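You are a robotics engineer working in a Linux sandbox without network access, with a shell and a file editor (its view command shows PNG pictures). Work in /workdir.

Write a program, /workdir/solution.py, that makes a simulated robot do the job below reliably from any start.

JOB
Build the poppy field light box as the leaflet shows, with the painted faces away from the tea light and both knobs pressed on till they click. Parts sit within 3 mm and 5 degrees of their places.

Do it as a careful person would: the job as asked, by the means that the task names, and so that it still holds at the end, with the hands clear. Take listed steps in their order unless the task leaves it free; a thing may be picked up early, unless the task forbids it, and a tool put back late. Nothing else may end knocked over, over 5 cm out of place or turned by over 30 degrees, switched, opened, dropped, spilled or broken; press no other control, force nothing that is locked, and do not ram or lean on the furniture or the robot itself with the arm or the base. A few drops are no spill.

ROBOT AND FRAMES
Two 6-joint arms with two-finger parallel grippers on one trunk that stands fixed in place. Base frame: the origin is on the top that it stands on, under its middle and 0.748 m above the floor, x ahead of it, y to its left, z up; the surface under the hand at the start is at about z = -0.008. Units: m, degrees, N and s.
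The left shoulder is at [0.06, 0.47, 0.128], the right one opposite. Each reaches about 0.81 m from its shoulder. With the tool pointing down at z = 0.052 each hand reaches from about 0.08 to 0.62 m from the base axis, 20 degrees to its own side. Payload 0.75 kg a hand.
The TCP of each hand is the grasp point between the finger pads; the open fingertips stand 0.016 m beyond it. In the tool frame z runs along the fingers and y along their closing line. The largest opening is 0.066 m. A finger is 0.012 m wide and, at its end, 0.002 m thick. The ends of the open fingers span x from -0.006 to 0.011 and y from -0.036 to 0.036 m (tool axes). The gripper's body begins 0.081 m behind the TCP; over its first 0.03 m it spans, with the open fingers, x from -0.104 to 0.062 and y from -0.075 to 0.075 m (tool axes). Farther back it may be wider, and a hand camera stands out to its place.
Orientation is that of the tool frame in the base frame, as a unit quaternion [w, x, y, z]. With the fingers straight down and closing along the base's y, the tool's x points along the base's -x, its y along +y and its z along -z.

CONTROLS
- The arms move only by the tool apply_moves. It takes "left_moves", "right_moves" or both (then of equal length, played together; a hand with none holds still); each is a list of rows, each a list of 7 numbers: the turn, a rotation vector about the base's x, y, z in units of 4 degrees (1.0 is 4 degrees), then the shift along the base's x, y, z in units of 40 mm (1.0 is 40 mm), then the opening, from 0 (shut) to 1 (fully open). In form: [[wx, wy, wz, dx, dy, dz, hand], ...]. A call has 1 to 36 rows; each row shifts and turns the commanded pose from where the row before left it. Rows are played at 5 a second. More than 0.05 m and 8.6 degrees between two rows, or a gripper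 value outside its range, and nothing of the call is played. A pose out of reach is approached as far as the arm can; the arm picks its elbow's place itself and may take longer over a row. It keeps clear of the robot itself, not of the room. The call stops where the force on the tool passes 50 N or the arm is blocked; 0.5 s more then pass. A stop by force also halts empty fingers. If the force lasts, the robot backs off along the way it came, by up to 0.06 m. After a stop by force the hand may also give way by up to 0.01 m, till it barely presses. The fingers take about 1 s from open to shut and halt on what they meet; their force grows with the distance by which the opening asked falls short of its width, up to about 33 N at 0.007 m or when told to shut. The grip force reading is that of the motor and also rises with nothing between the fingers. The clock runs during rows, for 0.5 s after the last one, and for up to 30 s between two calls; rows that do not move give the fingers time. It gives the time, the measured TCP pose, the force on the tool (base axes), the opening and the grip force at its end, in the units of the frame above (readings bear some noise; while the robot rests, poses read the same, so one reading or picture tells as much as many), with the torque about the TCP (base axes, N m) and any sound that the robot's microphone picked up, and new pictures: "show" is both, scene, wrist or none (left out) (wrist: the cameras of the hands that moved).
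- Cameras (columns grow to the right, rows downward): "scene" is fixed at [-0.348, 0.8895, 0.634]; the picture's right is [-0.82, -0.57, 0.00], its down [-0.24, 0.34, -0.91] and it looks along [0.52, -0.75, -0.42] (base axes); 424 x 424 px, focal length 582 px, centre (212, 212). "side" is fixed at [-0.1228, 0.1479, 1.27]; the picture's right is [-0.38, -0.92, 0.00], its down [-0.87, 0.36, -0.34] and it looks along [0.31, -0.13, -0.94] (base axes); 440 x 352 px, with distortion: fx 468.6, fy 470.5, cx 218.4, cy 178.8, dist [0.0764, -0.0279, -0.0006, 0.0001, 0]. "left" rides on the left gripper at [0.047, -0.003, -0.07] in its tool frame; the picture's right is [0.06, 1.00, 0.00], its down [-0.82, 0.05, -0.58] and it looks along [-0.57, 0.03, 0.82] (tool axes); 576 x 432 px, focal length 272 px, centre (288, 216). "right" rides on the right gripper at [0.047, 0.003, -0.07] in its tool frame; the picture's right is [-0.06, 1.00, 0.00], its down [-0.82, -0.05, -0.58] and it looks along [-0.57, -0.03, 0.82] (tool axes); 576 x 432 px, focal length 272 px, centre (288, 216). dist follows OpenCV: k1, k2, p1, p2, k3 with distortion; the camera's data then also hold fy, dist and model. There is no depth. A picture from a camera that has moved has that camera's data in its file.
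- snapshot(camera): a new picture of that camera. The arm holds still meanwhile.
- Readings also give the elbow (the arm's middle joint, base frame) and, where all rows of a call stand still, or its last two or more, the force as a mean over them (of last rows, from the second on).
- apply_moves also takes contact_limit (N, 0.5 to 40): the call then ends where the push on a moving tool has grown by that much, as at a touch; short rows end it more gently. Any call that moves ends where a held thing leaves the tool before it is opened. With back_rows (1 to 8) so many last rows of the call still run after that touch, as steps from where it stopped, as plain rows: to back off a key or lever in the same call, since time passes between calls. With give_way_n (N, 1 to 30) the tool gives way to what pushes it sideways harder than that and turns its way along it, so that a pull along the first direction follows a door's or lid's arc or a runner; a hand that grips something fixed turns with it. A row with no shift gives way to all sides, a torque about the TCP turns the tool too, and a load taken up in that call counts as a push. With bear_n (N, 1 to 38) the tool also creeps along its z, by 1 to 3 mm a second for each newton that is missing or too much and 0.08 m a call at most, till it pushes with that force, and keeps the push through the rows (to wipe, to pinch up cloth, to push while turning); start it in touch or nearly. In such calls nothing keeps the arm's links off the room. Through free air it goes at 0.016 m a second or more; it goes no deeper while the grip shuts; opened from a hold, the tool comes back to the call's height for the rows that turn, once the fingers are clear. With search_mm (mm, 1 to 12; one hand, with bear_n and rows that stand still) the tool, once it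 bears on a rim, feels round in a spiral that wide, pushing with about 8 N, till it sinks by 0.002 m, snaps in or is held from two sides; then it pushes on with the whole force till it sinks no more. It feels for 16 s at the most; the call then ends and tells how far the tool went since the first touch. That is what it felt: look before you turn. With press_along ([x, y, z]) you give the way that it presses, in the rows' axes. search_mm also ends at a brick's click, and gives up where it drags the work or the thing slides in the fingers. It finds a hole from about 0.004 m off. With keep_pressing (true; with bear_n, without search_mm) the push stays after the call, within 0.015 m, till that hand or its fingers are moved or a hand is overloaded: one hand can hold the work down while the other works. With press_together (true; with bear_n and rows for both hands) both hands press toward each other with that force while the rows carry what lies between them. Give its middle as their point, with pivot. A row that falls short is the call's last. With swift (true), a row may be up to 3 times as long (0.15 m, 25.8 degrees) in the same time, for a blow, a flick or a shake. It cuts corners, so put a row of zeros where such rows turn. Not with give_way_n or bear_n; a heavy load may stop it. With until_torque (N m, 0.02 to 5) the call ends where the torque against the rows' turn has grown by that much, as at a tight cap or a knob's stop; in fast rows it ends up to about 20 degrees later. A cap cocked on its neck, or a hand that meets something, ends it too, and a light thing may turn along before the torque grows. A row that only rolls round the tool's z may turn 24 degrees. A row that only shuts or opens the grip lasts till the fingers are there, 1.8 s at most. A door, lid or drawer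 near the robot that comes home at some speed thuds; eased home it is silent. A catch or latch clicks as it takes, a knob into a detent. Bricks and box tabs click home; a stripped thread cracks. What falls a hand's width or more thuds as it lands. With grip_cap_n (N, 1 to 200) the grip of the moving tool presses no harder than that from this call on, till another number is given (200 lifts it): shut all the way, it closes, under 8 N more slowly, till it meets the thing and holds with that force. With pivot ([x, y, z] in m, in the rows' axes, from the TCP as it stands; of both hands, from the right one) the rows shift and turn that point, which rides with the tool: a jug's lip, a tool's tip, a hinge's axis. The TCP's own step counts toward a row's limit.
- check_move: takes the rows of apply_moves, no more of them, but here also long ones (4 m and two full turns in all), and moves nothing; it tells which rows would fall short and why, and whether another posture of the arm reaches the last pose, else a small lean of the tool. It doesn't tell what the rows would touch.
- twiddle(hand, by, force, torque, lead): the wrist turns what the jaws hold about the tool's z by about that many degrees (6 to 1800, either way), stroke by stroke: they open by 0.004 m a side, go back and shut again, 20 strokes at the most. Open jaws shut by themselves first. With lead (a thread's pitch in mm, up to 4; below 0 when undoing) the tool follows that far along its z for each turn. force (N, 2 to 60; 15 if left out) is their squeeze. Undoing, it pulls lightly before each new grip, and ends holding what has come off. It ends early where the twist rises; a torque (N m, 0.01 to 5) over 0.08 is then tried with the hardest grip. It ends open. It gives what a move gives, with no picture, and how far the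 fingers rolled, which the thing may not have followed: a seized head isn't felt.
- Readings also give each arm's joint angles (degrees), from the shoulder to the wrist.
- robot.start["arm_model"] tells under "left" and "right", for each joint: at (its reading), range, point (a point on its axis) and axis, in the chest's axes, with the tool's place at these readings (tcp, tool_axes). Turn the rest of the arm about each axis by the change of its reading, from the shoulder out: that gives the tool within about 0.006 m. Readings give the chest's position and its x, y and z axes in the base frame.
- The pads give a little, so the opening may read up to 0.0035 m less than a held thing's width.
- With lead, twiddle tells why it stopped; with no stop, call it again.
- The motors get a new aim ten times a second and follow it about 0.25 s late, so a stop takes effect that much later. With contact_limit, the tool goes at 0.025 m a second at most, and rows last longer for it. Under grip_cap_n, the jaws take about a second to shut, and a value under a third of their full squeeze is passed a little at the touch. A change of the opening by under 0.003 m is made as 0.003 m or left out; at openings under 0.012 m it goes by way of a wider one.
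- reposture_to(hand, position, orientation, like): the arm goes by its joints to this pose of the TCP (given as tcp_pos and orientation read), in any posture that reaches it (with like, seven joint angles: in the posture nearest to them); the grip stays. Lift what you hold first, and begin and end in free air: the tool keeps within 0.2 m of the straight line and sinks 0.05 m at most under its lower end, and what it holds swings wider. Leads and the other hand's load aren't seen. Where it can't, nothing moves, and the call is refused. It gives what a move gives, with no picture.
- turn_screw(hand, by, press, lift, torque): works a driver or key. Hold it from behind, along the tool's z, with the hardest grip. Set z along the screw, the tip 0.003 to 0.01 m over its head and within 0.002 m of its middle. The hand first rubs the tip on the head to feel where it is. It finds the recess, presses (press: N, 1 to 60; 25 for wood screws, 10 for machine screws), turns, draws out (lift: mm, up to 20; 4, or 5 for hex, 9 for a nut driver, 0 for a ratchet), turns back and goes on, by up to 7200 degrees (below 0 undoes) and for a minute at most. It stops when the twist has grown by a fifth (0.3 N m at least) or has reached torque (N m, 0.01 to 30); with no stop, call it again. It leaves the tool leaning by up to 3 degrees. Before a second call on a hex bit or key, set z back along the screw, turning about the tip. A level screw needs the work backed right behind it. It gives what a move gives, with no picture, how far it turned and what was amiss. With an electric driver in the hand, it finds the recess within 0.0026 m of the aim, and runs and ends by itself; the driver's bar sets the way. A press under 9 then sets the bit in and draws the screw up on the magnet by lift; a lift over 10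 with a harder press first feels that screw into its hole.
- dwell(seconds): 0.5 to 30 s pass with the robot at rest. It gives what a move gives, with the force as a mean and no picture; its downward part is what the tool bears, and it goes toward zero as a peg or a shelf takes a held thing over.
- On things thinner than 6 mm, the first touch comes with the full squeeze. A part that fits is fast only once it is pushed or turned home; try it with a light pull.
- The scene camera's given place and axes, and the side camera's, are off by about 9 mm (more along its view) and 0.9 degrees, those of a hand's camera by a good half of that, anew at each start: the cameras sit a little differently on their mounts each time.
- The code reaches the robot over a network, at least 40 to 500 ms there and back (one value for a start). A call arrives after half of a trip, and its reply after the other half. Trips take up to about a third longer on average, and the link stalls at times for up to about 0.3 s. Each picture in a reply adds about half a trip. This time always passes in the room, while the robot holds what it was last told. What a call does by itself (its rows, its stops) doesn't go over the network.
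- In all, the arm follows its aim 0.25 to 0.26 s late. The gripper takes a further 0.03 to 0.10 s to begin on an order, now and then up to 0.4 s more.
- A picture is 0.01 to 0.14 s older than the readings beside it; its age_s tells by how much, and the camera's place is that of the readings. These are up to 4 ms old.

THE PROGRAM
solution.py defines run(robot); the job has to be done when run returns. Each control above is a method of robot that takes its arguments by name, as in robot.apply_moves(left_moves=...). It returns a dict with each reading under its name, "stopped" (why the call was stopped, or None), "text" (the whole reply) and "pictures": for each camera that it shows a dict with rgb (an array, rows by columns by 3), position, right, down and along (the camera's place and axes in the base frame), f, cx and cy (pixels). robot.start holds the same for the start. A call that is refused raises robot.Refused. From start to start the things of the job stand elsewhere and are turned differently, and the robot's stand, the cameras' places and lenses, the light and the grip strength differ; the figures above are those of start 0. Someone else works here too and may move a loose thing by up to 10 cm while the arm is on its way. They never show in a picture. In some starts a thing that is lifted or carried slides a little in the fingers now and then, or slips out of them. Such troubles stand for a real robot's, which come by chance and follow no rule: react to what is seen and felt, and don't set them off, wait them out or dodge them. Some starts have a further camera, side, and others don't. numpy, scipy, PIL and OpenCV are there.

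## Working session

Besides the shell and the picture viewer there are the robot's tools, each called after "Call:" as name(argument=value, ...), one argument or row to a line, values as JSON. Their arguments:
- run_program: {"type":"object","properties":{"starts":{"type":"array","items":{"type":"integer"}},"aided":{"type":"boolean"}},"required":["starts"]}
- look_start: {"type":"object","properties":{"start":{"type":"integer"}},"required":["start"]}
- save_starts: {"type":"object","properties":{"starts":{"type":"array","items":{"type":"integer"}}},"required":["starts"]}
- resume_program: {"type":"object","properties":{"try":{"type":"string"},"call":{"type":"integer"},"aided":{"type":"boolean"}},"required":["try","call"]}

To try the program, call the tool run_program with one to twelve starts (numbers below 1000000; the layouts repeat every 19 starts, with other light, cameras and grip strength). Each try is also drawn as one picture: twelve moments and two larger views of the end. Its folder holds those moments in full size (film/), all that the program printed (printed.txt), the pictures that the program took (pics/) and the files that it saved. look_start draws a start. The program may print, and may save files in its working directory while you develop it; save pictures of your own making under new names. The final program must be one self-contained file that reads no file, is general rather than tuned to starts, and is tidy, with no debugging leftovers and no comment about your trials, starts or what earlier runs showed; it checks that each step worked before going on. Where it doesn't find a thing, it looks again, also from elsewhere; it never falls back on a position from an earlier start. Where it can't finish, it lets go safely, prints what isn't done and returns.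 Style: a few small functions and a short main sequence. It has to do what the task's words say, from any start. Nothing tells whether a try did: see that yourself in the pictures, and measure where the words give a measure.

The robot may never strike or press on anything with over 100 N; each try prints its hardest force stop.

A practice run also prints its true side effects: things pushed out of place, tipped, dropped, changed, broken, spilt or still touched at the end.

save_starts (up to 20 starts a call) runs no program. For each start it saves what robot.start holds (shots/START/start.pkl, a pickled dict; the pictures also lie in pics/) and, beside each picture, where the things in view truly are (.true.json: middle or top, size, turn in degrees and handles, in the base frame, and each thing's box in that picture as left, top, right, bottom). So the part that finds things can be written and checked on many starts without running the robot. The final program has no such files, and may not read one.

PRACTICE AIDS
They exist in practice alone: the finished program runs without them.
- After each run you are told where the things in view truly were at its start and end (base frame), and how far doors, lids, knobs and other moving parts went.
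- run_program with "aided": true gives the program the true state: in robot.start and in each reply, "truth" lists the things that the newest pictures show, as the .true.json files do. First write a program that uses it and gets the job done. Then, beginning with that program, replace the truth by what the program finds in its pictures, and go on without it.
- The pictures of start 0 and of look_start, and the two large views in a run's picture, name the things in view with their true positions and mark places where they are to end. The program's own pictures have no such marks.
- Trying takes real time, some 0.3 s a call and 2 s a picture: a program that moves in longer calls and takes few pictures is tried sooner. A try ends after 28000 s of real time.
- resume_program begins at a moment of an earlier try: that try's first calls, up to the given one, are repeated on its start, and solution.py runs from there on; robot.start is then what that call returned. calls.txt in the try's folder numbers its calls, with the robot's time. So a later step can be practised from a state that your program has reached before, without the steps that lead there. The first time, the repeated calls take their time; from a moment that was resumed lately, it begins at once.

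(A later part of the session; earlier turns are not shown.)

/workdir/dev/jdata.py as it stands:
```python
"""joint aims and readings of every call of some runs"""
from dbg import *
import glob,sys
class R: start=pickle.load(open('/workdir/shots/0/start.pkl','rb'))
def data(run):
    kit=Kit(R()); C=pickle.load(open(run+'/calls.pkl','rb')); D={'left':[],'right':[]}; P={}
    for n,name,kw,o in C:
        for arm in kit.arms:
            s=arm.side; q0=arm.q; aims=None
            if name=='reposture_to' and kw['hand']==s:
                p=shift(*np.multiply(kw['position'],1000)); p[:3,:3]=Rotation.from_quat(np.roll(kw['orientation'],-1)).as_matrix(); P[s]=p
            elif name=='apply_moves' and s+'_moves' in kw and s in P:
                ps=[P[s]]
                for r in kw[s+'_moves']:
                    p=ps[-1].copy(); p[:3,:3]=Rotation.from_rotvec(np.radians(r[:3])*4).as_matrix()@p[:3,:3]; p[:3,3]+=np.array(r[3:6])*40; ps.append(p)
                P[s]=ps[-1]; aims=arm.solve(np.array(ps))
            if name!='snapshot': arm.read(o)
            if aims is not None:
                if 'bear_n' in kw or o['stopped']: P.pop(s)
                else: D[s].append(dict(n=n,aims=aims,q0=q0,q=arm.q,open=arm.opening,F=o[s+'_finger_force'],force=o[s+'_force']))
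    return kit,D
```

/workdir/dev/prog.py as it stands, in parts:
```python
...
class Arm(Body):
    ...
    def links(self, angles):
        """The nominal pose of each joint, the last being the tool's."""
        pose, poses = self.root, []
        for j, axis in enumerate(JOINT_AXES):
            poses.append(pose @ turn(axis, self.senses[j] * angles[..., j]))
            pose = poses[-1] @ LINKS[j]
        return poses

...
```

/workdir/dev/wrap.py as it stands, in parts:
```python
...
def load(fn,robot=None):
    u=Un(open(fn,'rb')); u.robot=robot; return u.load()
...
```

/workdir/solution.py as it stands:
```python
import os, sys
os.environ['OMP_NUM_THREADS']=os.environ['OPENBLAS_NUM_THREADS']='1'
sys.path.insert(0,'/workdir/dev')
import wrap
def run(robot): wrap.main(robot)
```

View /workdir/dev/m.png

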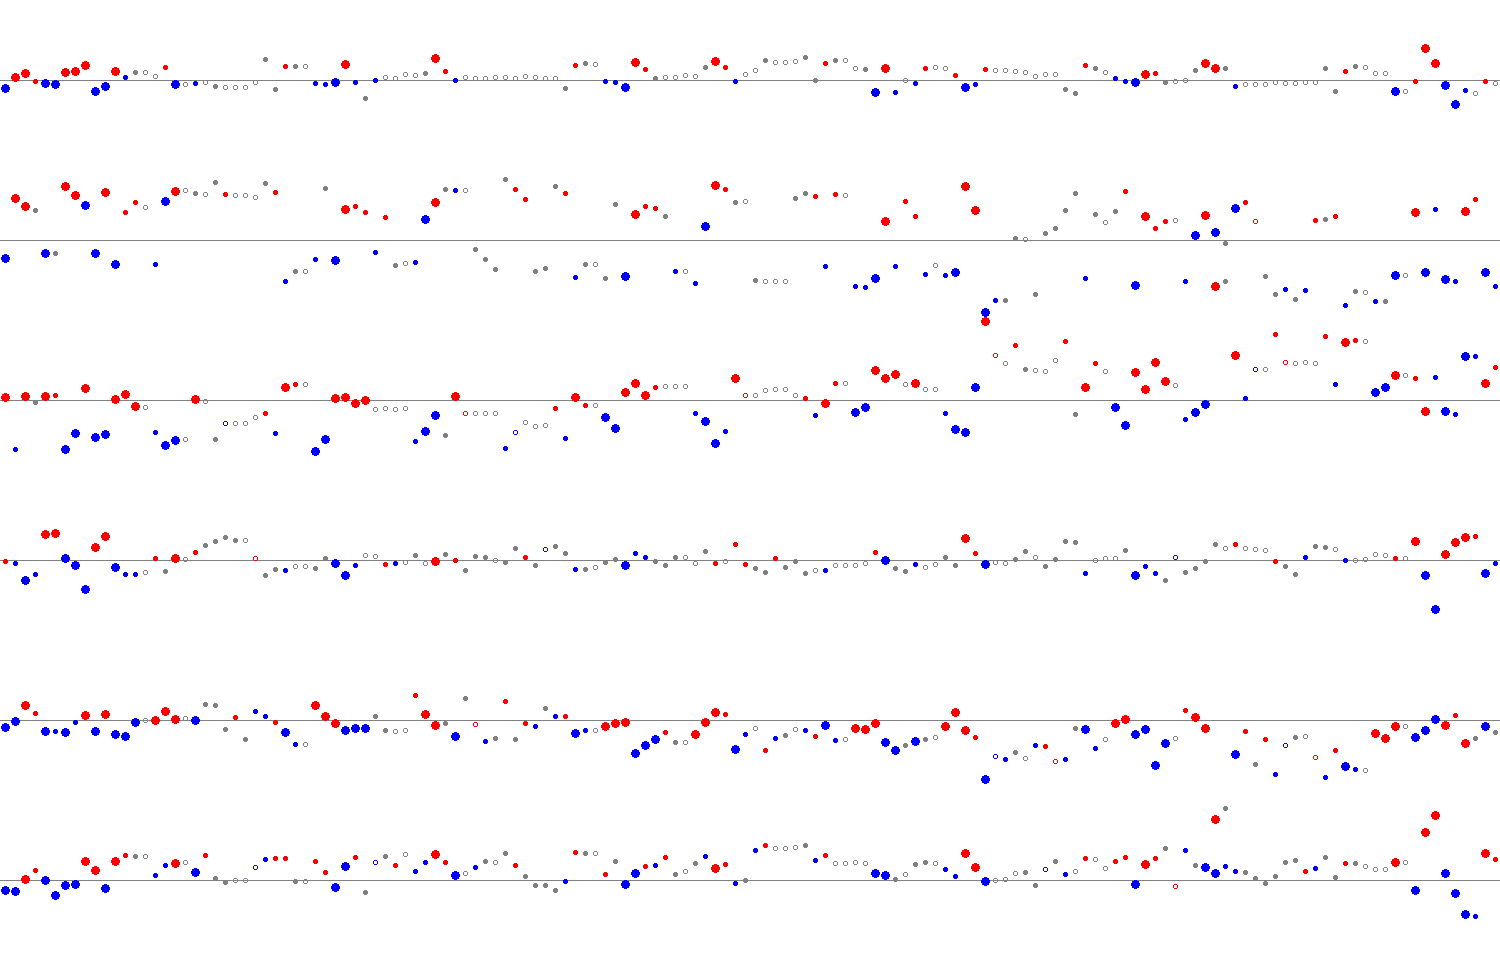

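```bash
cd /workdir/dev; cat > t2.py <<'EOF'
from jdata import *
kit,D=data('/workdir/runs/012_start7')
for arm in kit.arms:
  for p,d in zip(D[arm.side],D[arm.side][1:]):
    if abs(d['aims']-d['aims'][0]).max()<1e-4: print(arm.side[0],d['n'],len(d['aims']),'prev',len(p['aims']),(d['q']-d['q0']).round(2), (arm.links(d['q'])[-1]-arm.links(d['q0'])[-1])[:3,3].round(1))
EOF
python t2.py 2>/dev/null | sed 's/  */ /g' | head -40; cat an8.py | head -30; cat ../runs/011_start7/printed.txt | head -30
```

```text
l 74 4 prev 5 [-0.01 0.1 0.03 -0.05 -0.02 0.01] [ 0.1 0.2 -0.6]
l 78 3 prev 37 [-0.01 -0.01 -0.01 0.02 -0.03 -0. ] [ 0. -0.1 0.1]
l 95 4 prev 4 [0. 0. 0. 0. 0. 0.] [0. 0. 0.]
l 108 4 prev 3 [-0.07 -0.04 -0.01 -0.02 -0.02 -0.21] [0.4 0.1 0.2]
l 132 4 prev 4 [ 0.01 -0.01 -0. -0.04 -0.01 0.01] [ 0.1 -0. 0.1]
l 144 4 prev 3 [-0.03 -0. -0. 0.01 -0. -0.07] [0.1 0.1 0. ]
l 165 4 prev 4 [ 0. 0.01 -0. 0. -0.01 0. ] [-0. -0.1 -0.1]
l 177 4 prev 3 [-0.02 -0.19 0. -0.05 -0.04 0.03] [ 0.3 -0.2 0.7]
l 200 4 prev 4 [ 0.08 0.17 0.16 -0.03 -0.17 0.17] [-0.6 -0. -2.3]
l 211 4 prev 6 [-0.02 -0.02 0.09 -0.46 -0.1 0.76] [ 1. 1.1 -0.2]
l 235 4 prev 3 [ 0.01 0.01 0. -0.03 0.03 0.07] [-0.1 0.1 -0.1]
l 240 3 prev 37 [0. 0. 0. 0. 0. 0.] [0. 0. 0.]
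r 16 3 prev 37 [ 0.04 0. 0.17 0. -0.01 -0.05] [-0.7 -0.4 -0.8]
r 47 4 prev 3 [-0. 0.02 0.01 0.03 -0.1 -0.02] [ 0.2 0.1 -0.2]
r 65 4 prev 6 [ 0.26 -0. 0.02 -0.04 0.05 -0.02] [-2.5 0.5 -0.2]
r 247 4 prev 6 [-0.03 0.04 0.13 0.01 -0.19 0.04] [ 0. -0.1 -0.9]
r 324 4 prev 4 [-0.01 0. -0.03 -0. 0.06 -0. ] [ 0.1 -0.1 0.1]
r 360 4 prev 4 [ 0.43 0.02 0.22 -0.16 -0.55 0.09] [-3.2 1.5 -1.1]
r 373 4 prev 6 [ 0.02 0.01 0.02 0.02 -0.19 0. ] [ 0.3 0.5 -0.3]
r 402 4 prev 4 [-0.49 0.01 0.04 -0.02 0.02 -0.19] [ 3.8 -2.3 -0.4]
r 416 4 prev 3 [ 0.01 0.05 -0.02 0. 0. 0. ] [-0. 0.1 -0.2]
r 420 3 prev 37 [ 0.01 0.15 -0.22 -0.02 0.13 -0.05] [ 0. 0.4 -0.1]
r 449 4 prev 5 [-0.01 -0.01 0.01 0.04 0.19 -0.01] [-0.2 -0.7 0.1]
r 454 2 prev 37 [0. 0. 0. 0. 0. 0.] [0. 0. 0.]
r 460 4 prev 6 [-0.39 0.04 0.19 0.62 -0.31 -0.96] [-0. -0.5 -0.9]
r 478 4 prev 6 [ 0.09 0. 0. -0.17 0.01 0.05] [-0.2 -0. -0. ]
r 510 4 prev 6 [-0.03 -0.01 0. 0.06 -0.01 0.02] [0.1 0.1 0.1]
r 540 4 prev 5 [ 0.01 0.22 -0.01 -0.15 -0.01 -0.03] [ 0.1 -0.2 -2.2]
from wrap import *
from dbg import *
body,views,g,a,k=load('/workdir/runs/008_start4/ev037.pkl'); kit=body.scene; v=views[0]; arm=v.arm
print(arm.q,arm.local,np.sqrt(np.diag(kit.covariance)[arm.slot]))
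before=arm.tool.pose(); arm.tool.loosen(spread(2,6))
for b in (kit.base,kit.tray,kit.leaflet,kit.base): print(locate(b,views),say(b))
tw=twist_of(inv(before)@arm.tool.pose()); print('tool err',np.degrees(tw[:3]),tw[3:]); print('as joints',arm.solve(arm.tool.pose()@np.eye(4))-arm.q, np.linalg.solve(adjoint(inv(before))@arm.screws(arm.q),tw))
print(twist_of(arm.camera.local)); montage([overlay(v,None,2)],'m.png',1)
calls 91 pics 0 sim 84 real 48 cpu 0
```

```bash
cd /workdir; sed -n '/^STEP 6/,/^STEP 7/p' runs/012_start7/dev.txt | grep -vE "ok  base|measure" | cut -c1-130 | sed 's/ok  side wall//; s/on right tool//; s/  */ /g' | head -64; sed -n '/^STEP 9/,/^END/p' runs/012_start7/dev.txt | grep -vE "measure|settle" | cut -c1-130| sed 's/  */ /g'
```

```text
STEP 6 c240 side wall
PLAN c240 side wall right tilt 10/10 base [-80. -25. 20.]
 travel c242 right [55. 11. 93. -7. 73. 53.] err [0. 0.2 0.2 0.4 0.2 0.1]
 ev089 c243 r [ 325.6 -131.9 6. ] yaw 2.7 tilt 0.0 match 0.97 on table n [68] 0.2s
 settle 0.85 in 1
 settle 0.66 in 0
 squeeze c247 0 -> 13.2 F 31.1
 travel c250 right [80. 29. 45. 1. 98. 1.] err [ 0.2 0.9 -1.4 0.1 1.1 0.3]
 travel c251 left [ 40. 18. 99. 45. 84. -121.] err [ 0.1 0.6 0.1 -0.3 -0.5 0.4]
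 ev091 c252 l [25. 1. 91.7] yaw -179.9 tilt 169.9 match 0.97 n [98] 0.0s
 settle 4.73 in 4
 lower c257 z132.0 err [-3.5 2.3 -4.5] [0.3 0.4 0.3]
 ev093 c259 l+r [25.1 0.6 91.7] yaw 180.0 tilt 170.0 match 0.95 n [80, 61] 0.1s
 settle 0.89 in 4
 lower c264 z130.0 err [-0.2 0.6 1.3] [ 0.5 0.1 -0.1]
 lower c265 z119.0 err [ 1.5 -0.5 3. ] [ 0. -0.4 -0. ]
 ev095 c266 l [25.6 0.6 91.1] yaw 180.0 tilt 169.6 match 0.97 n [80] 0.0s
 OFFSET c266 side wall aside 1.0 above 3.5
 settle 0.71 in 1
 lower c269 z132.0 err [0.5 0.3 0.6] [-0.1 -0.2 0.1]
 ev097 c271 l+r [25.8 0.8 91.3] yaw 179.9 tilt 169.5 match 0.92 n [80, 61] 0.1s
 settle 0.47 in 1
 lower c273 z130.0 err [-0.2 -0.2 0.6] [-0. -0.2 -0.1]
 lower c274 z119.0 err [ 0.9 -0.1 4. ] [-0.1 -0.4 -0. ]
 ev099 c275 l [26.1 0.9 91.3] yaw 179.9 tilt 169.3 match 0.98 n [80] 0.0s
 OFFSET c275 side wall aside 0.7 above 4.1
 settle 0.60 in 0
 lower c277 z132.0 err [-0. 0.3 -0.5] [-0. 0.2 0.3]
 ev101 c279 l+r [26.1 0.9 91.3] yaw 179.9 tilt 169.3 match 0.93 n [80, 61] 0.1s
 settle 2.08 in 4
 lower c284 z130.0 err [-0.1 -1.9 0.4] [-0.3 0. -0.2]
 lower c285 z119.0 err [ 0.4 -0.4 1.5] [-0.1 -0.4 -0.1]
 ev103 c286 l [25.9 0.9 91.6] yaw 179.9 tilt 169.3 match 0.98 n [79] 0.0s
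 OFFSET c286 side wall aside 0.9 above 1.5
 settle 0.84 in 2
 lower c289 z95.0 err [-0.2 -0.4 -1. ] [-0.3 -0.2 -0.3]
 settle 0.91 in 0
 lower c290 z70.0 err [0.7 0.5 0.9] [-0.1 0.1 -0. ]
 settle 0.52 in 3
 lower c294 z50.0 err [0.3 0.3 0.5] [ 0.2 -0.2 -0. ]
 settle 0.26 in 1
 lower c296 z34.0 err [-0.2 -0.1 -0.2] [ 0.1 -0.2 -0.1]
 ev105 c297 l [25.9 1. 91.4] yaw 179.9 tilt 169.3 match 0.88 n [84] 0.0s
 OFFSET c297 side wall aside 0.3 above 0.2
 lower c298 z26.5 err [ 0.6 -0.2 3.6] [-0. -0.4 0. ]
 ev107 c299 l [26.1 1. 91.3] yaw 179.8 tilt 169.4 match 0.85 n [83] 0.0s
 OFFSET c299 side wall aside 0.6 above 4.1
 settle 0.73 in 1
 lower c302 z132.0 err [-0.4 -0.5 0.4] [ 0. -0.1 -0. ]
 ev109 c304 l+r [25.7 1.2 91.6] yaw 179.8 tilt 169.5 match 0.93 n [80, 61] 0.1s
 settle 1.78 in 4
 lower c309 z130.0 err [0.6 1.4 1.3] [ 0. -0.4 0.1]
 lower c310 z119.0 err [2.1 1.2 7.1] [ 0.1 -1. -0. ]
 ev111 c311 l [25.3 1.1 91.5] yaw 179.8 tilt 169.6 match 0.95 n [80] 0.0s
 OFFSET c311 side wall aside 2.8 above 8.3
 settle 0.92 in 0
 lower c313 z132.0 err [ 0.6 -0.6 -0.4] [-0.1 -0.1 -0.1]
 ev113 c315 l+r [25.8 1.3 91.5] yaw 179.8 tilt 169.5 match 0.94 n [80, 62] 0.1s
 settle 2.42 in 4
 lower c320 z130.0 err [ 2.4 0.3 -0.4] [ 0.1 -0.4 -0. ]
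 lower c321 z119.0 err [ 2.5 -0.7 7.3] [-0. -1.1 -0. ]
 ev115 c322 l [25.7 1.1 91.5] yaw 179.8 tilt 169.4 match 0.99 n [80] 0.0s
 OFFSET c322 side wall aside 2.8 above 8.2
 TROUBLE 323 the side wall does not go in
STEP 9 c454 knob
PLAN c454 knob right tilt 0/0 base [-80. -25. 116.]
 travel c455 left [ 38. -16. 99. -1. 98. 4.] err [ 0.1 -0.9 0.7 0.1 -0.5 -0.5]
 travel c456 right [ 34. -3. 124. 1. 61. 95.] err [-0.4 1.1 -0.2 0.1 -0.1 -0.1]
 ev158 c457 r ok knob [ 299. -297.9 6. ] yaw -2.4 tilt 0.0 match 0.84 on table n [49] 0.1s
 squeeze c460 0 -> 18.0 F 30.9
 travel c464 right [ 80. 33. 51. 2. 98. -50.] err [ 0.1 0.6 -0.3 0.3 0.3 -0.1]
 travel c465 left [ 41. 3. 123. 74. 73. 56.] err [ 0. 0.6 0.2 -0.3 -0.4 0.1]
 ev159 c466 l ok base [226.6 42. -0. ] yaw -12.4 tilt 0.0 match 0.95 on table n [129] 0.2s
 ev160 c466 l ok knob [-0. -0. 25.7] yaw 120.0 tilt 179.4 match 0.94 on right tool n [20] 0.0s
 lower c468 z132.0 err [ 0. 0.5 -1.6] [-0.1 -0.1 -0.2]
 ev161 c470 l+r ok base [226.6 42. -0. ] yaw -12.4 tilt 0.0 match 0.93 on table n [127, 0] 0.2s
 ev162 c470 l+r ok knob [ 0.1 -0.1 26.3] yaw 120.0 tilt 179.8 match 0.69 on right tool n [13, 42] 0.2s
 lower c475 z130.0 err [0.2 0.3 2. ] [-0.3 -0.4 -0.1]
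 lower c476 z119.5 err [0. 0.9 0.1] [ 0.1 -0.1 -0.2]
 ev163 c477 l ok base [226.6 42.1 -0. ] yaw -12.4 tilt 0.0 match 0.95 on table n [124] 0.2s
 ev164 c477 l ok knob [-0.2 -0.1 26.2] yaw 120.0 tilt 179.6 match 0.99 on right tool n [13] 0.0s
 OFFSET c477 knob aside 0.7 above 0.2
 squeeze c478 27 -> 27.0 F 0.0
 ev165 c481 l ok base [226.7 42.1 -0. ] yaw -12.4 tilt 0.0 match 0.95 on table n [124] 0.2s
 ev166 c481 l ok knob [-80.1 -25.4 117.4] yaw -160.0 tilt 0.2 match 0.86 on base n [49] 0.0s
 OFFSET c481 knob aside 0.4 above 1.9
 travel c482 right [ 37. -15. 97. 1. 99. 0.] err [ 0.2 -0.5 -0.7 -0.1 0.7 0.1]
 travel c483 left [79. 17. 76. -1. 89. 90.] err [-0.2 -0. -0.2 0.6 0.6 -0.2]
 ev167 c484 l ok base [226.7 41.7 -0. ] yaw -12.4 tilt 0.0 match 0.91 on table n [72] 0.1s
 travel c491 left [ 38. -16. 98. -1. 98. 4.] err [-0.1 -1. 0.6 0.1 -0.2 0.5]
 PRESS c491 knob 20 click False
 travel c492 left [ 80. 18. 75. -1. 89. 120.] err [ 0.1 0.7 -0.5 -0.2 0.3 -0.3]
 ev168 c493 l ok base [226.7 42. -0. ] yaw -12.4 tilt 0.0 match 0.80 on table n [64] 0.1s
 ! 499 ['heard: snap']
 travel c502 left [ 38. -15. 98. -1. 99. 4.] err [ 0. -0.7 0.3 0.1 0.5 0.1]
 PRESS c502 knob 36 click False
 travel c503 left [79. 1. 96. 0. 75. -5.] err [ 0.1 0.8 -0.3 -0. -0.6 -0.2]
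 ev169 c504 l BAD base [226.7 42. -0. ] yaw -12.4 tilt 0.0 match 0.48 on table n [155] 0.1s
 ev170 c504 l ok base [221.9 51. -0. ] yaw -17.4 tilt 0.0 match 0.91 on table n [122] 0.1s
 ev171 c504 l ok knob [-80.3 -25.8 115.2] yaw -160.0 tilt 0.2 match 0.90 on base n [37] 0.0s
 OFFSET c504 knob aside 0.8 above -0.3
STEP 10 c504 knob
PLAN c504 knob right tilt 43/40 base [ 80. -25. 116.]
 travel c505 left [ 38. -16. 98. -1. 98. 4.] err [-0.1 -0.9 0.4 -0.3 0.2 0.1]
 travel c506 right [ 32. 35. 85. 20. 102. 21.] err [-0.2 1. -0.5 0.1 -0.2 -0.4]
 ev172 c507 r ok knob [ 265.5 -232.7 14. ] yaw 0.1 tilt 83.2 match 0.67 on table n [52] 0.1s
 squeeze c510 0 -> 18.0 F 30.9
 travel c513 right [ 49. 24. 76. 41. 74. -86.] err [-0. 0.2 0.1 -0.2 0. -0.3]
 travel c514 left [ 39. 18. 88. 42. 74. -95.] err [ 0.1 1. -0.8 -0.4 -0. 0.4]
 ev173 c515 l ok base [222. 50.8 -0. ] yaw -17.4 tilt 0.0 match 0.95 on table n [64] 0.1s
 ev174 c515 l ok knob [11. 0.2 23.7] yaw 179.8 tilt 139.4 match 0.70 on right tool n [37] 0.0s
 lower c517 z132.0 err [ 0.2 0.5 -1.2] [ 0.2 0.2 -0.2]
 ev175 c519 l+r ok base [221.8 50.8 -0. ] yaw -17.3 tilt 0.0 match 0.94 on table n [64, 48] 0.2s
 ev176 c519 l+r ok knob [ 9.8 -0.2 23.9] yaw 179.8 tilt 140.4 match 0.68 on right tool n [36, 52] 0.1s
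 lower c524 z130.0 err [ 1.5 -1.4 0.4] [-0.1 -0.1 0.1]
 lower c525 z119.5 err [ 2.3 -1.7 6.4] [-0.3 -0.8 -0.3]
 ev177 c526 l ok base [221.1 52.1 -0. ] yaw -17.7 tilt 0.0 match 0.78 on table n [59] 0.1s
 ev178 c526 l ok knob [10.2 -0.2 25.2] yaw 179.7 tilt 138.6 match 0.68 on right tool n [40] 0.0s
 OFFSET c526 knob aside 2.3 above 5.2
 lower c530 z132.0 err [-0.7 -0. 0.8] [-0.4 0.1 0.1]
 ev179 c532 l+r ok base [221. 52.1 -0. ] yaw -17.7 tilt 0.0 match 0.67 on table n [61, 45] 0.2s
 ev180 c532 l+r ok knob [10.1 -0.2 24.2] yaw 179.7 tilt 136.9 match 0.61 on right tool n [38, 54] 0.1s
 lower c537 z130.0 err [ 0.1 1.1 -2.3] [ 0.3 -0. -0. ]
 lower c538 z119.5 err [-0. -0.2 -0. ] [ 0.1 -0.1 -0.2]
 ev181 c539 l ok base [221.3 52.7 -0. ] yaw -17.6 tilt 0.0 match 0.89 on table n [55] 0.1s
 ev182 c539 l ok knob [10.8 -0.2 24.7] yaw 179.6 tilt 137.1 match 0.64 on right tool n [39] 0.0s
 OFFSET c539 knob aside 0.8 above -0.8
 squeeze c540 27 -> 27.0 F 0.0
 ev183 c543 l ok base [221.3 53. -0. ] yaw -17.4 tilt 0.0 match 0.91 on table n [55] 0.1s
 ev184 c543 l ok knob [ 80.4 -25.4 116.4] yaw 140.0 tilt 0.2 match 0.72 on base n [58] 0.0s
 OFFSET c543 knob aside 0.5 above 0.9
 travel c544 right [ 37. -16. 98. 1. 99. 0.] err [-0.1 -1. 0. -0.1 0.1 0.3]
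 travel c546 left [64. 27. 61. -1. 86. 95.] err [-0. -0.1 0.4 0.4 0.3 -0.1]
 ev185 c547 l BAD base [221.3 52.9 -0. ] yaw -17.4 tilt 0.0 match 0.00 on table n [0] 0.0s
 ! 554 ['heard: snap']
 travel c556 left [ 38. -16. 98. -1. 98. 4.] err [-0.1 -0.9 0.2 -0.1 0.2 -0.3]
 PRESS c556 knob 20 click False
 travel c557 left [61. 32. 54. 6. 92. 32.] err [-0. 0.9 -0.3 -0. 0.1 -0.1]
 ev186 c558 l ok base [221.2 52. -0. ] yaw -17.7 tilt 0.0 match 0.98 on table n [13] 0.1s
 travel c565 left [ 38. -16. 99. -1. 98. 4.] err [-0.2 -1. 0.5 0.1 -0.3 -0.2]
 PRESS c565 knob 36 click False
 travel c566 left [ 37. 35. 55. 29. 99. -103.] err [ 0.1 0.4 0.1 -0.4 -0.1 -0.1]
 ev187 c567 l ok base [221.2 52.2 -0. ] yaw -16.9 tilt 0.0 match 0.87 on table n [197] 0.1s
 ev188 c567 l ok knob [ 80.2 -25.6 116.3] yaw 139.9 tilt 0.5 match 0.76 on base n [58] 0.0s
 OFFSET c567 knob aside 0.6 above 0.8
END
```

```bash
cd /workdir; ls runs/011_start7 runs/010_start7 | head -30; cat runs/010_start7/solution.py 2>/dev/null | head -40;  cat runs/011_start7/solution.py 2>/dev/null | head -40
```

```text
runs/010_start7:
D.pkl
calls.pkl
calls.txt
dev.txt
film
film.png
pics
printed.txt
solution.py

runs/011_start7:
D.pkl
calls.pkl
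calls.txt
dev.txt
film
film.png
pics
printed.txt
solution.py
import sys; sys.path.insert(0,'/workdir/dev')
from wrap import *
def both(R,kit,aimsL,aimsR):
    kw={}
    for arm,aims in zip(kit.arms,(aimsL,aimsR)):
        poses=arm.links(np.array([arm.aim,*aims]))[-1]
        turns=Rotation.from_matrix(poses[1:,:3,:3]@poses[:-1,:3,:3].swapaxes(1,2)).as_rotvec(degrees=True)
        kw[arm.side+'_moves']=np.c_[turns/4,np.diff(poses[:,:3,3],axis=0)/40,np.ones(len(aims))].tolist(); arm.aim=aims[-1]
    o=R.apply_moves(**kw)
    for arm in kit.arms: arm.read(o)
def run(robot):
    R=setup(robot); kit=Kit(R); rng=np.random.default_rng(1)
    kit.right.anchor(kit.right.solve(shift(300,-250,260)@DOWN)); kit.left.anchor(kit.left.solve(shift(250,40,260)@turn(Z,40)@DOWN))
    q0=[a.aim for a in kit.arms]; play=np.array([0.2,0.85,0.45,0.25,0.3,0.28]); res={}
    o=np.ones(6)
    ramp=[(play*2+1)*s for s in (.5,1,1,.8,.6,.4,.2,0,0)]
    D=[]
    def go(name,t,pat):
        both(R,kit,*[[x+p for p in pat] for x in t]); D.append((name,[a.aim for a in kit.arms],[a.q for a in kit.arms]))
    try:
        for i in range(8): go('same',q0,ramp)
        for i in range(3): go('hold',q0,[0*o]*2)
        for i in range(16): go('ramp',[q+rng.uniform(-.35,.35,6) for q in q0],ramp)
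        go('x',q0,ramp)
        for j in (0,3,4,2,1):
            t=[q.copy() for q in q0]
            for i in range(12):
                t=[x-np.eye(6)[j]*.08 for x in t]; go(f'j{j}',t,[0*o]*1)
            go('x',q0,ramp)
    finally:
        pickle.dump(D,open('D.pkl','wb')); finish()
import sys; sys.path.insert(0,'/workdir/dev')
from wrap import *
def both(R,kit,aimsL,aimsR):
    kw={}
    for arm,aims in zip(kit.arms,(aimsL,aimsR)):
        poses=arm.links(np.array([arm.aim,*aims]))[-1]
        turns=Rotation.from_matrix(poses[1:,:3,:3]@poses[:-1,:3,:3].swapaxes(1,2)).as_rotvec(degrees=True)
        kw[arm.side+'_moves']=np.c_[turns/4,np.diff(poses[:,:3,3],axis=0)/40,np.ones(len(aims))].tolist(); arm.aim=aims[-1]
    o=R.apply_moves(**kw)
    for arm in kit.arms: arm.read(o)
def run(robot):
    R=setup(robot); kit=Kit(R); rng=np.random.default_rng(1)
    kit.right.anchor(kit.right.solve(shift(300,-250,260)@DOWN)); kit.left.anchor(kit.left.solve(shift(250,40,260)@turn(Z,40)@DOWN))
    q0=[a.aim for a in kit.arms]; play=np.array([0.2,0.85,0.45,0.25,0.3,0.28]); res={}
    o=np.ones(6)
    D=[]
    def go(name,t):
        for a,x in zip(kit.arms[:1],t): a.anchor(x)
        D.append((name,[a.aim for a in kit.arms],[a.q for a in kit.arms]))
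    try:
        for i in range(8): go('back',[q+play*2+1 for q in q0]); go('same',q0)
        for i in range(3): go('hold',q0)
        for j in (0,3,4,2,1):
            t=[q.copy() for q in q0]
            for i in range(12):
                t=[x-np.eye(6)[j]*.08 for x in t]; go(f'j{j}',t)
            go('back',[q+play*2+1 for q in q0]); go('x',q0)
    finally:
        pickle.dump(D,open('D.pkl','wb')); finish()
```

```bash
cd /workdir/dev; cat > t2.py <<'EOF'
from jdata import *
kit=Kit(R()); arm=kit.left
for run in ('010','011'):
    D=pickle.load(open(f'/workdir/runs/{run}_start7/D.pkl','rb')); print(run,D[0][1][0].round())
    last=None
    for name,aims,qs in D:
        if name in('same','j0','j4') :
            A,Q=arm.links(aims[0])[-1],arm.links(qs[0])[-1]; tw=Rotation.from_matrix((Q@inv(A))[:3,:3]).as_rotvec(degrees=True)
            print(name,' '.join('%5.2f'%v for v in qs[0]-D[0][1][0]),' |',' '.join('%5.1f'%v for v in (Q-A)[:3,3]),' '.join('%5.2f'%v for v in tw))
EOF
python t2.py
```

```text
010 [ 66.  25.  48.  -0. 107. 106.]
same  0.12  1.91  0.84  0.18  0.21  0.04  |  -0.8  -2.1 -19.9  2.64  1.35 -0.13
same  0.13  2.06  0.32  0.25  0.40  0.17  |  -0.8  -2.9 -18.5  2.44  1.33 -0.02
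same  0.33  2.09  0.44 -0.03  0.31  0.06  |  -1.4  -3.3 -19.4  2.61  1.11 -0.26
same  0.23  2.32  0.14  0.18  0.60  0.04  |  -1.2  -3.3 -19.8  2.74  1.39 -0.23
same  0.15  1.97  0.54  0.18  0.51  0.05  |  -1.1  -1.9 -18.8  2.69  1.38 -0.14
same  0.12  1.92  0.77  0.29  0.32  0.18  |  -1.2  -2.0 -19.5  2.64  1.46 -0.02
same  0.23  2.03  0.82  0.18  0.15  0.05  |  -1.5  -2.9 -20.8  2.68  1.37 -0.24
same  0.14  1.88  0.44  0.03  0.21  0.03  |  -0.2  -2.7 -17.6  2.30  1.04 -0.12
j0  0.14  1.91  0.56  0.08  0.30 -0.12  |  -1.1  -2.6 -18.4  2.50  1.19 -0.36
j0  0.07  1.90  0.54  0.09  0.30 -0.15  |  -1.2  -2.6 -18.3  2.48  1.19 -0.41
j0 -0.14  1.85  0.53  0.09  0.30 -0.13  |  -0.3  -2.1 -17.8  2.41  1.17 -0.26
j0 -0.23  1.84  0.51  0.09  0.30 -0.12  |  -0.2  -2.1 -17.7  2.39  1.17 -0.24
j0 -0.27  1.84  0.51  0.08  0.30 -0.14  |  -0.4  -2.2 -17.6  2.38  1.15 -0.29
j0 -0.44  1.84  0.40  0.13  0.30 -0.16  |   0.1  -2.2 -17.1  2.26  1.17 -0.24
j0 -0.45  1.84  0.40  0.13  0.29 -0.17  |  -0.3  -2.5 -17.1  2.26  1.16 -0.31
j0 -0.56  1.83  0.39  0.08  0.26 -0.23  |   0.1  -2.4 -17.0  2.23  1.11 -0.33
j0 -0.60  1.83  0.39  0.07  0.26 -0.31  |  -0.2  -2.5 -17.0  2.23  1.10 -0.44
j0 -0.77  1.83  0.41  0.08  0.27 -0.43  |   0.4  -2.2 -17.1  2.24  1.12 -0.49
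j0 -0.77  1.57  0.63 -0.02 -0.11 -0.22  |   0.2  -2.6 -16.1  1.91  0.87 -0.33
j0 -0.76  1.57  0.63 -0.01 -0.11 -0.22  |  -0.4  -2.9 -16.1  1.90  0.87 -0.41
j4  0.25  1.69  1.05  0.19  0.12 -0.07  |  -2.1  -1.7 -19.1  2.61  1.35 -0.37
j4  0.22  1.69  0.43  0.15  0.15 -0.14  |  -1.4  -2.5 -16.0  2.17  1.11 -0.40
j4  0.22  1.69  0.43  0.15  0.16 -0.14  |  -1.5  -2.2 -16.0  2.24  1.14 -0.40
j4  0.13  1.69  0.46  0.16 -0.29 -0.16  |  -0.4  -3.1 -16.3  1.93  1.02 -0.34
j4  0.11  1.69  0.45  0.10 -0.40 -0.13  |  -0.0  -3.0 -16.3  1.93  0.96 -0.27
j4  0.11  1.69  0.45  0.10 -0.40 -0.13  |  -0.2  -2.7 -16.3  2.00  0.99 -0.27
j4  0.12  1.68  0.32  0.06 -0.34 -0.13  |  -0.2  -2.5 -15.5  2.01  0.95 -0.27
j4  0.12  1.70  0.25  0.06 -0.31 -0.13  |  -0.3  -2.3 -15.3  2.07  0.98 -0.27
j4  0.12  1.70  0.25  0.06 -0.31 -0.13  |  -0.4  -2.1 -15.3  2.14  1.01 -0.27
j4  0.10  1.49  0.84  0.11 -1.12 -0.15  |  -0.1  -2.8 -16.5  1.79  0.91 -0.28
j4  0.10  1.51  0.76  0.10 -0.88 -0.20  |  -0.4  -2.0 -16.3  2.03  1.01 -0.33
j4  0.10  1.52  0.26  0.07 -0.78 -0.15  |  -0.1  -2.4 -13.9  1.77  0.85 -0.28
011 [ 68.  28.  50.   1. 108. 108.]
same -1.26 -0.99 -0.83 -1.41 -1.70 -1.30  |  -0.6  -2.2 -19.4  2.42  1.15  0.10
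same -1.37 -0.90 -0.86 -1.42 -1.52 -1.40  |   0.1  -1.4 -19.9  2.64  1.24  0.11
same -1.34 -0.55 -1.39 -1.31 -1.22 -1.32  |  -0.2  -2.5 -20.1  2.70  1.38  0.13
same -1.36 -0.82 -0.98 -1.42 -1.41 -1.29  |   0.0  -1.6 -20.0  2.70  1.27  0.20
same -1.45 -0.50 -1.48 -1.21 -1.15 -1.41  |   0.4  -2.3 -20.2  2.70  1.50  0.12
same -1.44 -0.62 -1.36 -1.32 -1.10 -1.31  |   0.4  -1.6 -19.7  2.78  1.42  0.23
same -1.35 -0.79 -1.07 -1.31 -1.33 -1.28  |  -0.4  -1.7 -19.8  2.69  1.38  0.18
same -1.45 -0.42 -1.69 -1.21 -1.04 -1.41  |   0.5  -2.5 -19.7  2.67  1.48  0.12
j0 -1.43 -0.41 -1.88 -1.25 -1.02 -1.51  |   0.0  -3.1 -18.9  2.54  1.39 -0.07
j0 -1.43 -0.41 -1.88 -1.25 -1.02 -1.51  |  -0.6  -3.4 -18.9  2.54  1.39 -0.15
j0 -1.50 -0.39 -1.87 -1.27 -1.03 -1.60  |  -0.6  -3.4 -19.1  2.56  1.39 -0.24
j0 -1.58 -0.39 -1.87 -1.26 -1.03 -1.69  |  -0.6  -3.4 -19.1  2.55  1.40 -0.34
j0 -1.65 -0.84 -1.78 -1.56 -1.47 -1.60  |   0.4  -3.5 -15.9  1.95  0.81 -0.18
j0 -1.63 -0.84 -1.80 -1.61 -1.51 -1.61  |  -0.1  -3.9 -15.8  1.92  0.74 -0.26
j0 -1.65 -0.88 -1.76 -1.61 -1.52 -1.57  |  -0.6  -4.0 -15.7  1.91  0.74 -0.28
j0 -1.69 -0.93 -1.66 -1.62 -1.58 -1.58  |  -0.9  -4.0 -15.8  1.90  0.73 -0.34
j0 -1.77 -0.96 -1.59 -1.62 -1.60 -1.60  |  -0.9  -3.9 -15.9  1.91  0.74 -0.36
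j0 -2.08 -0.91 -1.66 -1.41 -1.58 -1.62  |   0.2  -3.5 -15.9  1.82  0.93 -0.20
j0 -2.23 -0.99 -1.55 -1.44 -1.70 -1.58  |   0.9  -3.3 -15.8  1.76  0.87 -0.08
j0 -2.23 -0.99 -1.55 -1.44 -1.70 -1.58  |   0.3  -3.6 -15.8  1.76  0.87 -0.16
j4 -1.53 -0.74 -1.17 -1.09 -1.39 -1.49  |   0.4  -1.6 -19.8  2.57  1.57  0.09
j4 -1.54 -0.73 -1.68 -1.40 -1.39 -1.48  |   1.8  -2.0 -17.3  2.30  1.12  0.19
j4 -1.53 -0.73 -1.68 -1.51 -1.40 -1.49  |   1.9  -1.6 -17.3  2.41  1.06  0.20
j4 -1.53 -0.73 -1.68 -1.51 -1.40 -1.49  |   1.8  -1.3 -17.3  2.48  1.09  0.20
j4 -1.49 -0.73 -1.68 -1.52 -1.40 -1.48  |   1.4  -1.2 -17.3  2.56  1.11  0.18
j4 -1.50 -0.73 -1.68 -1.52 -1.61 -1.48  |   1.7  -1.6 -17.4  2.44  1.06  0.19
j4 -1.48 -0.72 -1.69 -1.55 -1.94 -1.47  |   2.0  -2.5 -17.4  2.23  0.93  0.18
j4 -1.48 -0.73 -1.67 -1.55 -1.99 -1.47  |   1.9  -2.3 -17.5  2.27  0.95  0.18
j4 -1.48 -0.73 -1.67 -1.55 -1.99 -1.47  |   1.8  -2.1 -17.5  2.34  0.98  0.18
j4 -1.50 -0.93 -1.48 -1.50 -2.41 -1.48  |   1.9  -2.4 -16.8  2.00  0.89  0.18
j4 -1.48 -0.95 -1.50 -1.54 -2.44 -1.48  |   1.9  -2.2 -16.5  2.02  0.85  0.18
j4 -1.48 -0.95 -1.50 -1.54 -2.44 -1.48  |   1.8  -2.0 -16.5  2.09  0.89  0.18
```

```bash
cd /workdir; sed -n 10,50p runs/009_start7/solution.py; grep -n "moves" runs/005_start0/solution.py | head
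```

```text
    for arm in kit.arms: arm.read(o)
def run(robot):
    R=setup(robot); kit=Kit(R); rng=np.random.default_rng(1)
    kit.right.anchor(kit.right.solve(shift(300,-250,260)@DOWN)); kit.left.anchor(kit.left.solve(shift(250,40,260)@turn(Z,40)@DOWN))
    q0=[a.aim for a in kit.arms]; play=np.array([0.2,0.85,0.45,0.25,0.3,0.28]); res={}
    o=np.ones(6)
    P={'step.5':[play*2+.5]*2+[0*o]*2,'step-.5':[-play*2-.5]*2+[0*o]*2,'step1.2':[play*2+1.2]*2+[0*o]*2,
       'ramp':[(play*2+1)*s for s in (1,1,.8,.6,.4,.2,0,0)],
       'dith1':[(play*1.5+.3)*s for s in (1,-.9,.8,-.7,.6,-.5,.4,-.3,.2,-.1,0)],
       'dith2':[(play*1.3+.1)*s for s in (1,1,-.9,-.9,.75,.75,-.6,-.6,.45,.45,-.3,-.3,.15,0)],
       'dith3':[(play*2.5+.3)*s for s in (1,-1,1,-.8,.6,-.4,.2,0)],
       'dith4':[(play*1.5+.1)*s for s in (1,-1,1,-1,1,-1,.5,0)],
       'plain':[0*o]*2}
    for name,pat in P.items():
        res[name]=[]
        for i in range(14):
            t=[q+rng.uniform(-.35,.35,6) for q in q0]
            both(R,kit,*[[x+p for p in pat] for x in t]); res[name].append([a.aim-a.q for a in kit.arms])
        d=np.array(res[name])
        for k in range(2): out(f'{name:8}','LR'[k],'mean',d[:,k].mean(0),'sd',d[:,k].std(0))
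    finish()
```

```bash
cd /workdir; wc -l src/*.py; ls dev
```

```text
  213 src/a_geom.py
   79 src/b_scene.py
  170 src/c_arm.py
  221 src/d_vision.py
  150 src/e_motion.py
  159 src/f_survey.py
  110 src/g_job.py
  231 src/h_handle.py
   17 src/z_main.py
 1350 total
Vbase.pkl
Vknob.pkl
Vtray.pkl
__pycache__
an1.py
an10.py
an11.py
an2.py
an3.py
an4.py
an5.py
an6.py
an7.py
an8.py
an9.py
ba.py
ba_base.py
ba_base2.py
ba_knob.py
ba_parts.py
ba_rack.py
brief.sh
build.sh
cfg.json
crop.py
dbg.py
ev.py
jdata.py
joints.py
kin.py
lib0.py
m.png
m1.png
m2.png
m2.py
mont.py
o1.txt
o2.txt
prog.py
sim.py
sol_wrap.py
stiff.py
sub.py
survey.py
survey.txt
t1.py
t2.py
views_007_start0.pkl
views_007_start5.pkl
views_008_start0.pkl
views_008_start4.pkl
views_008_start7.pkl
wrap.py
```

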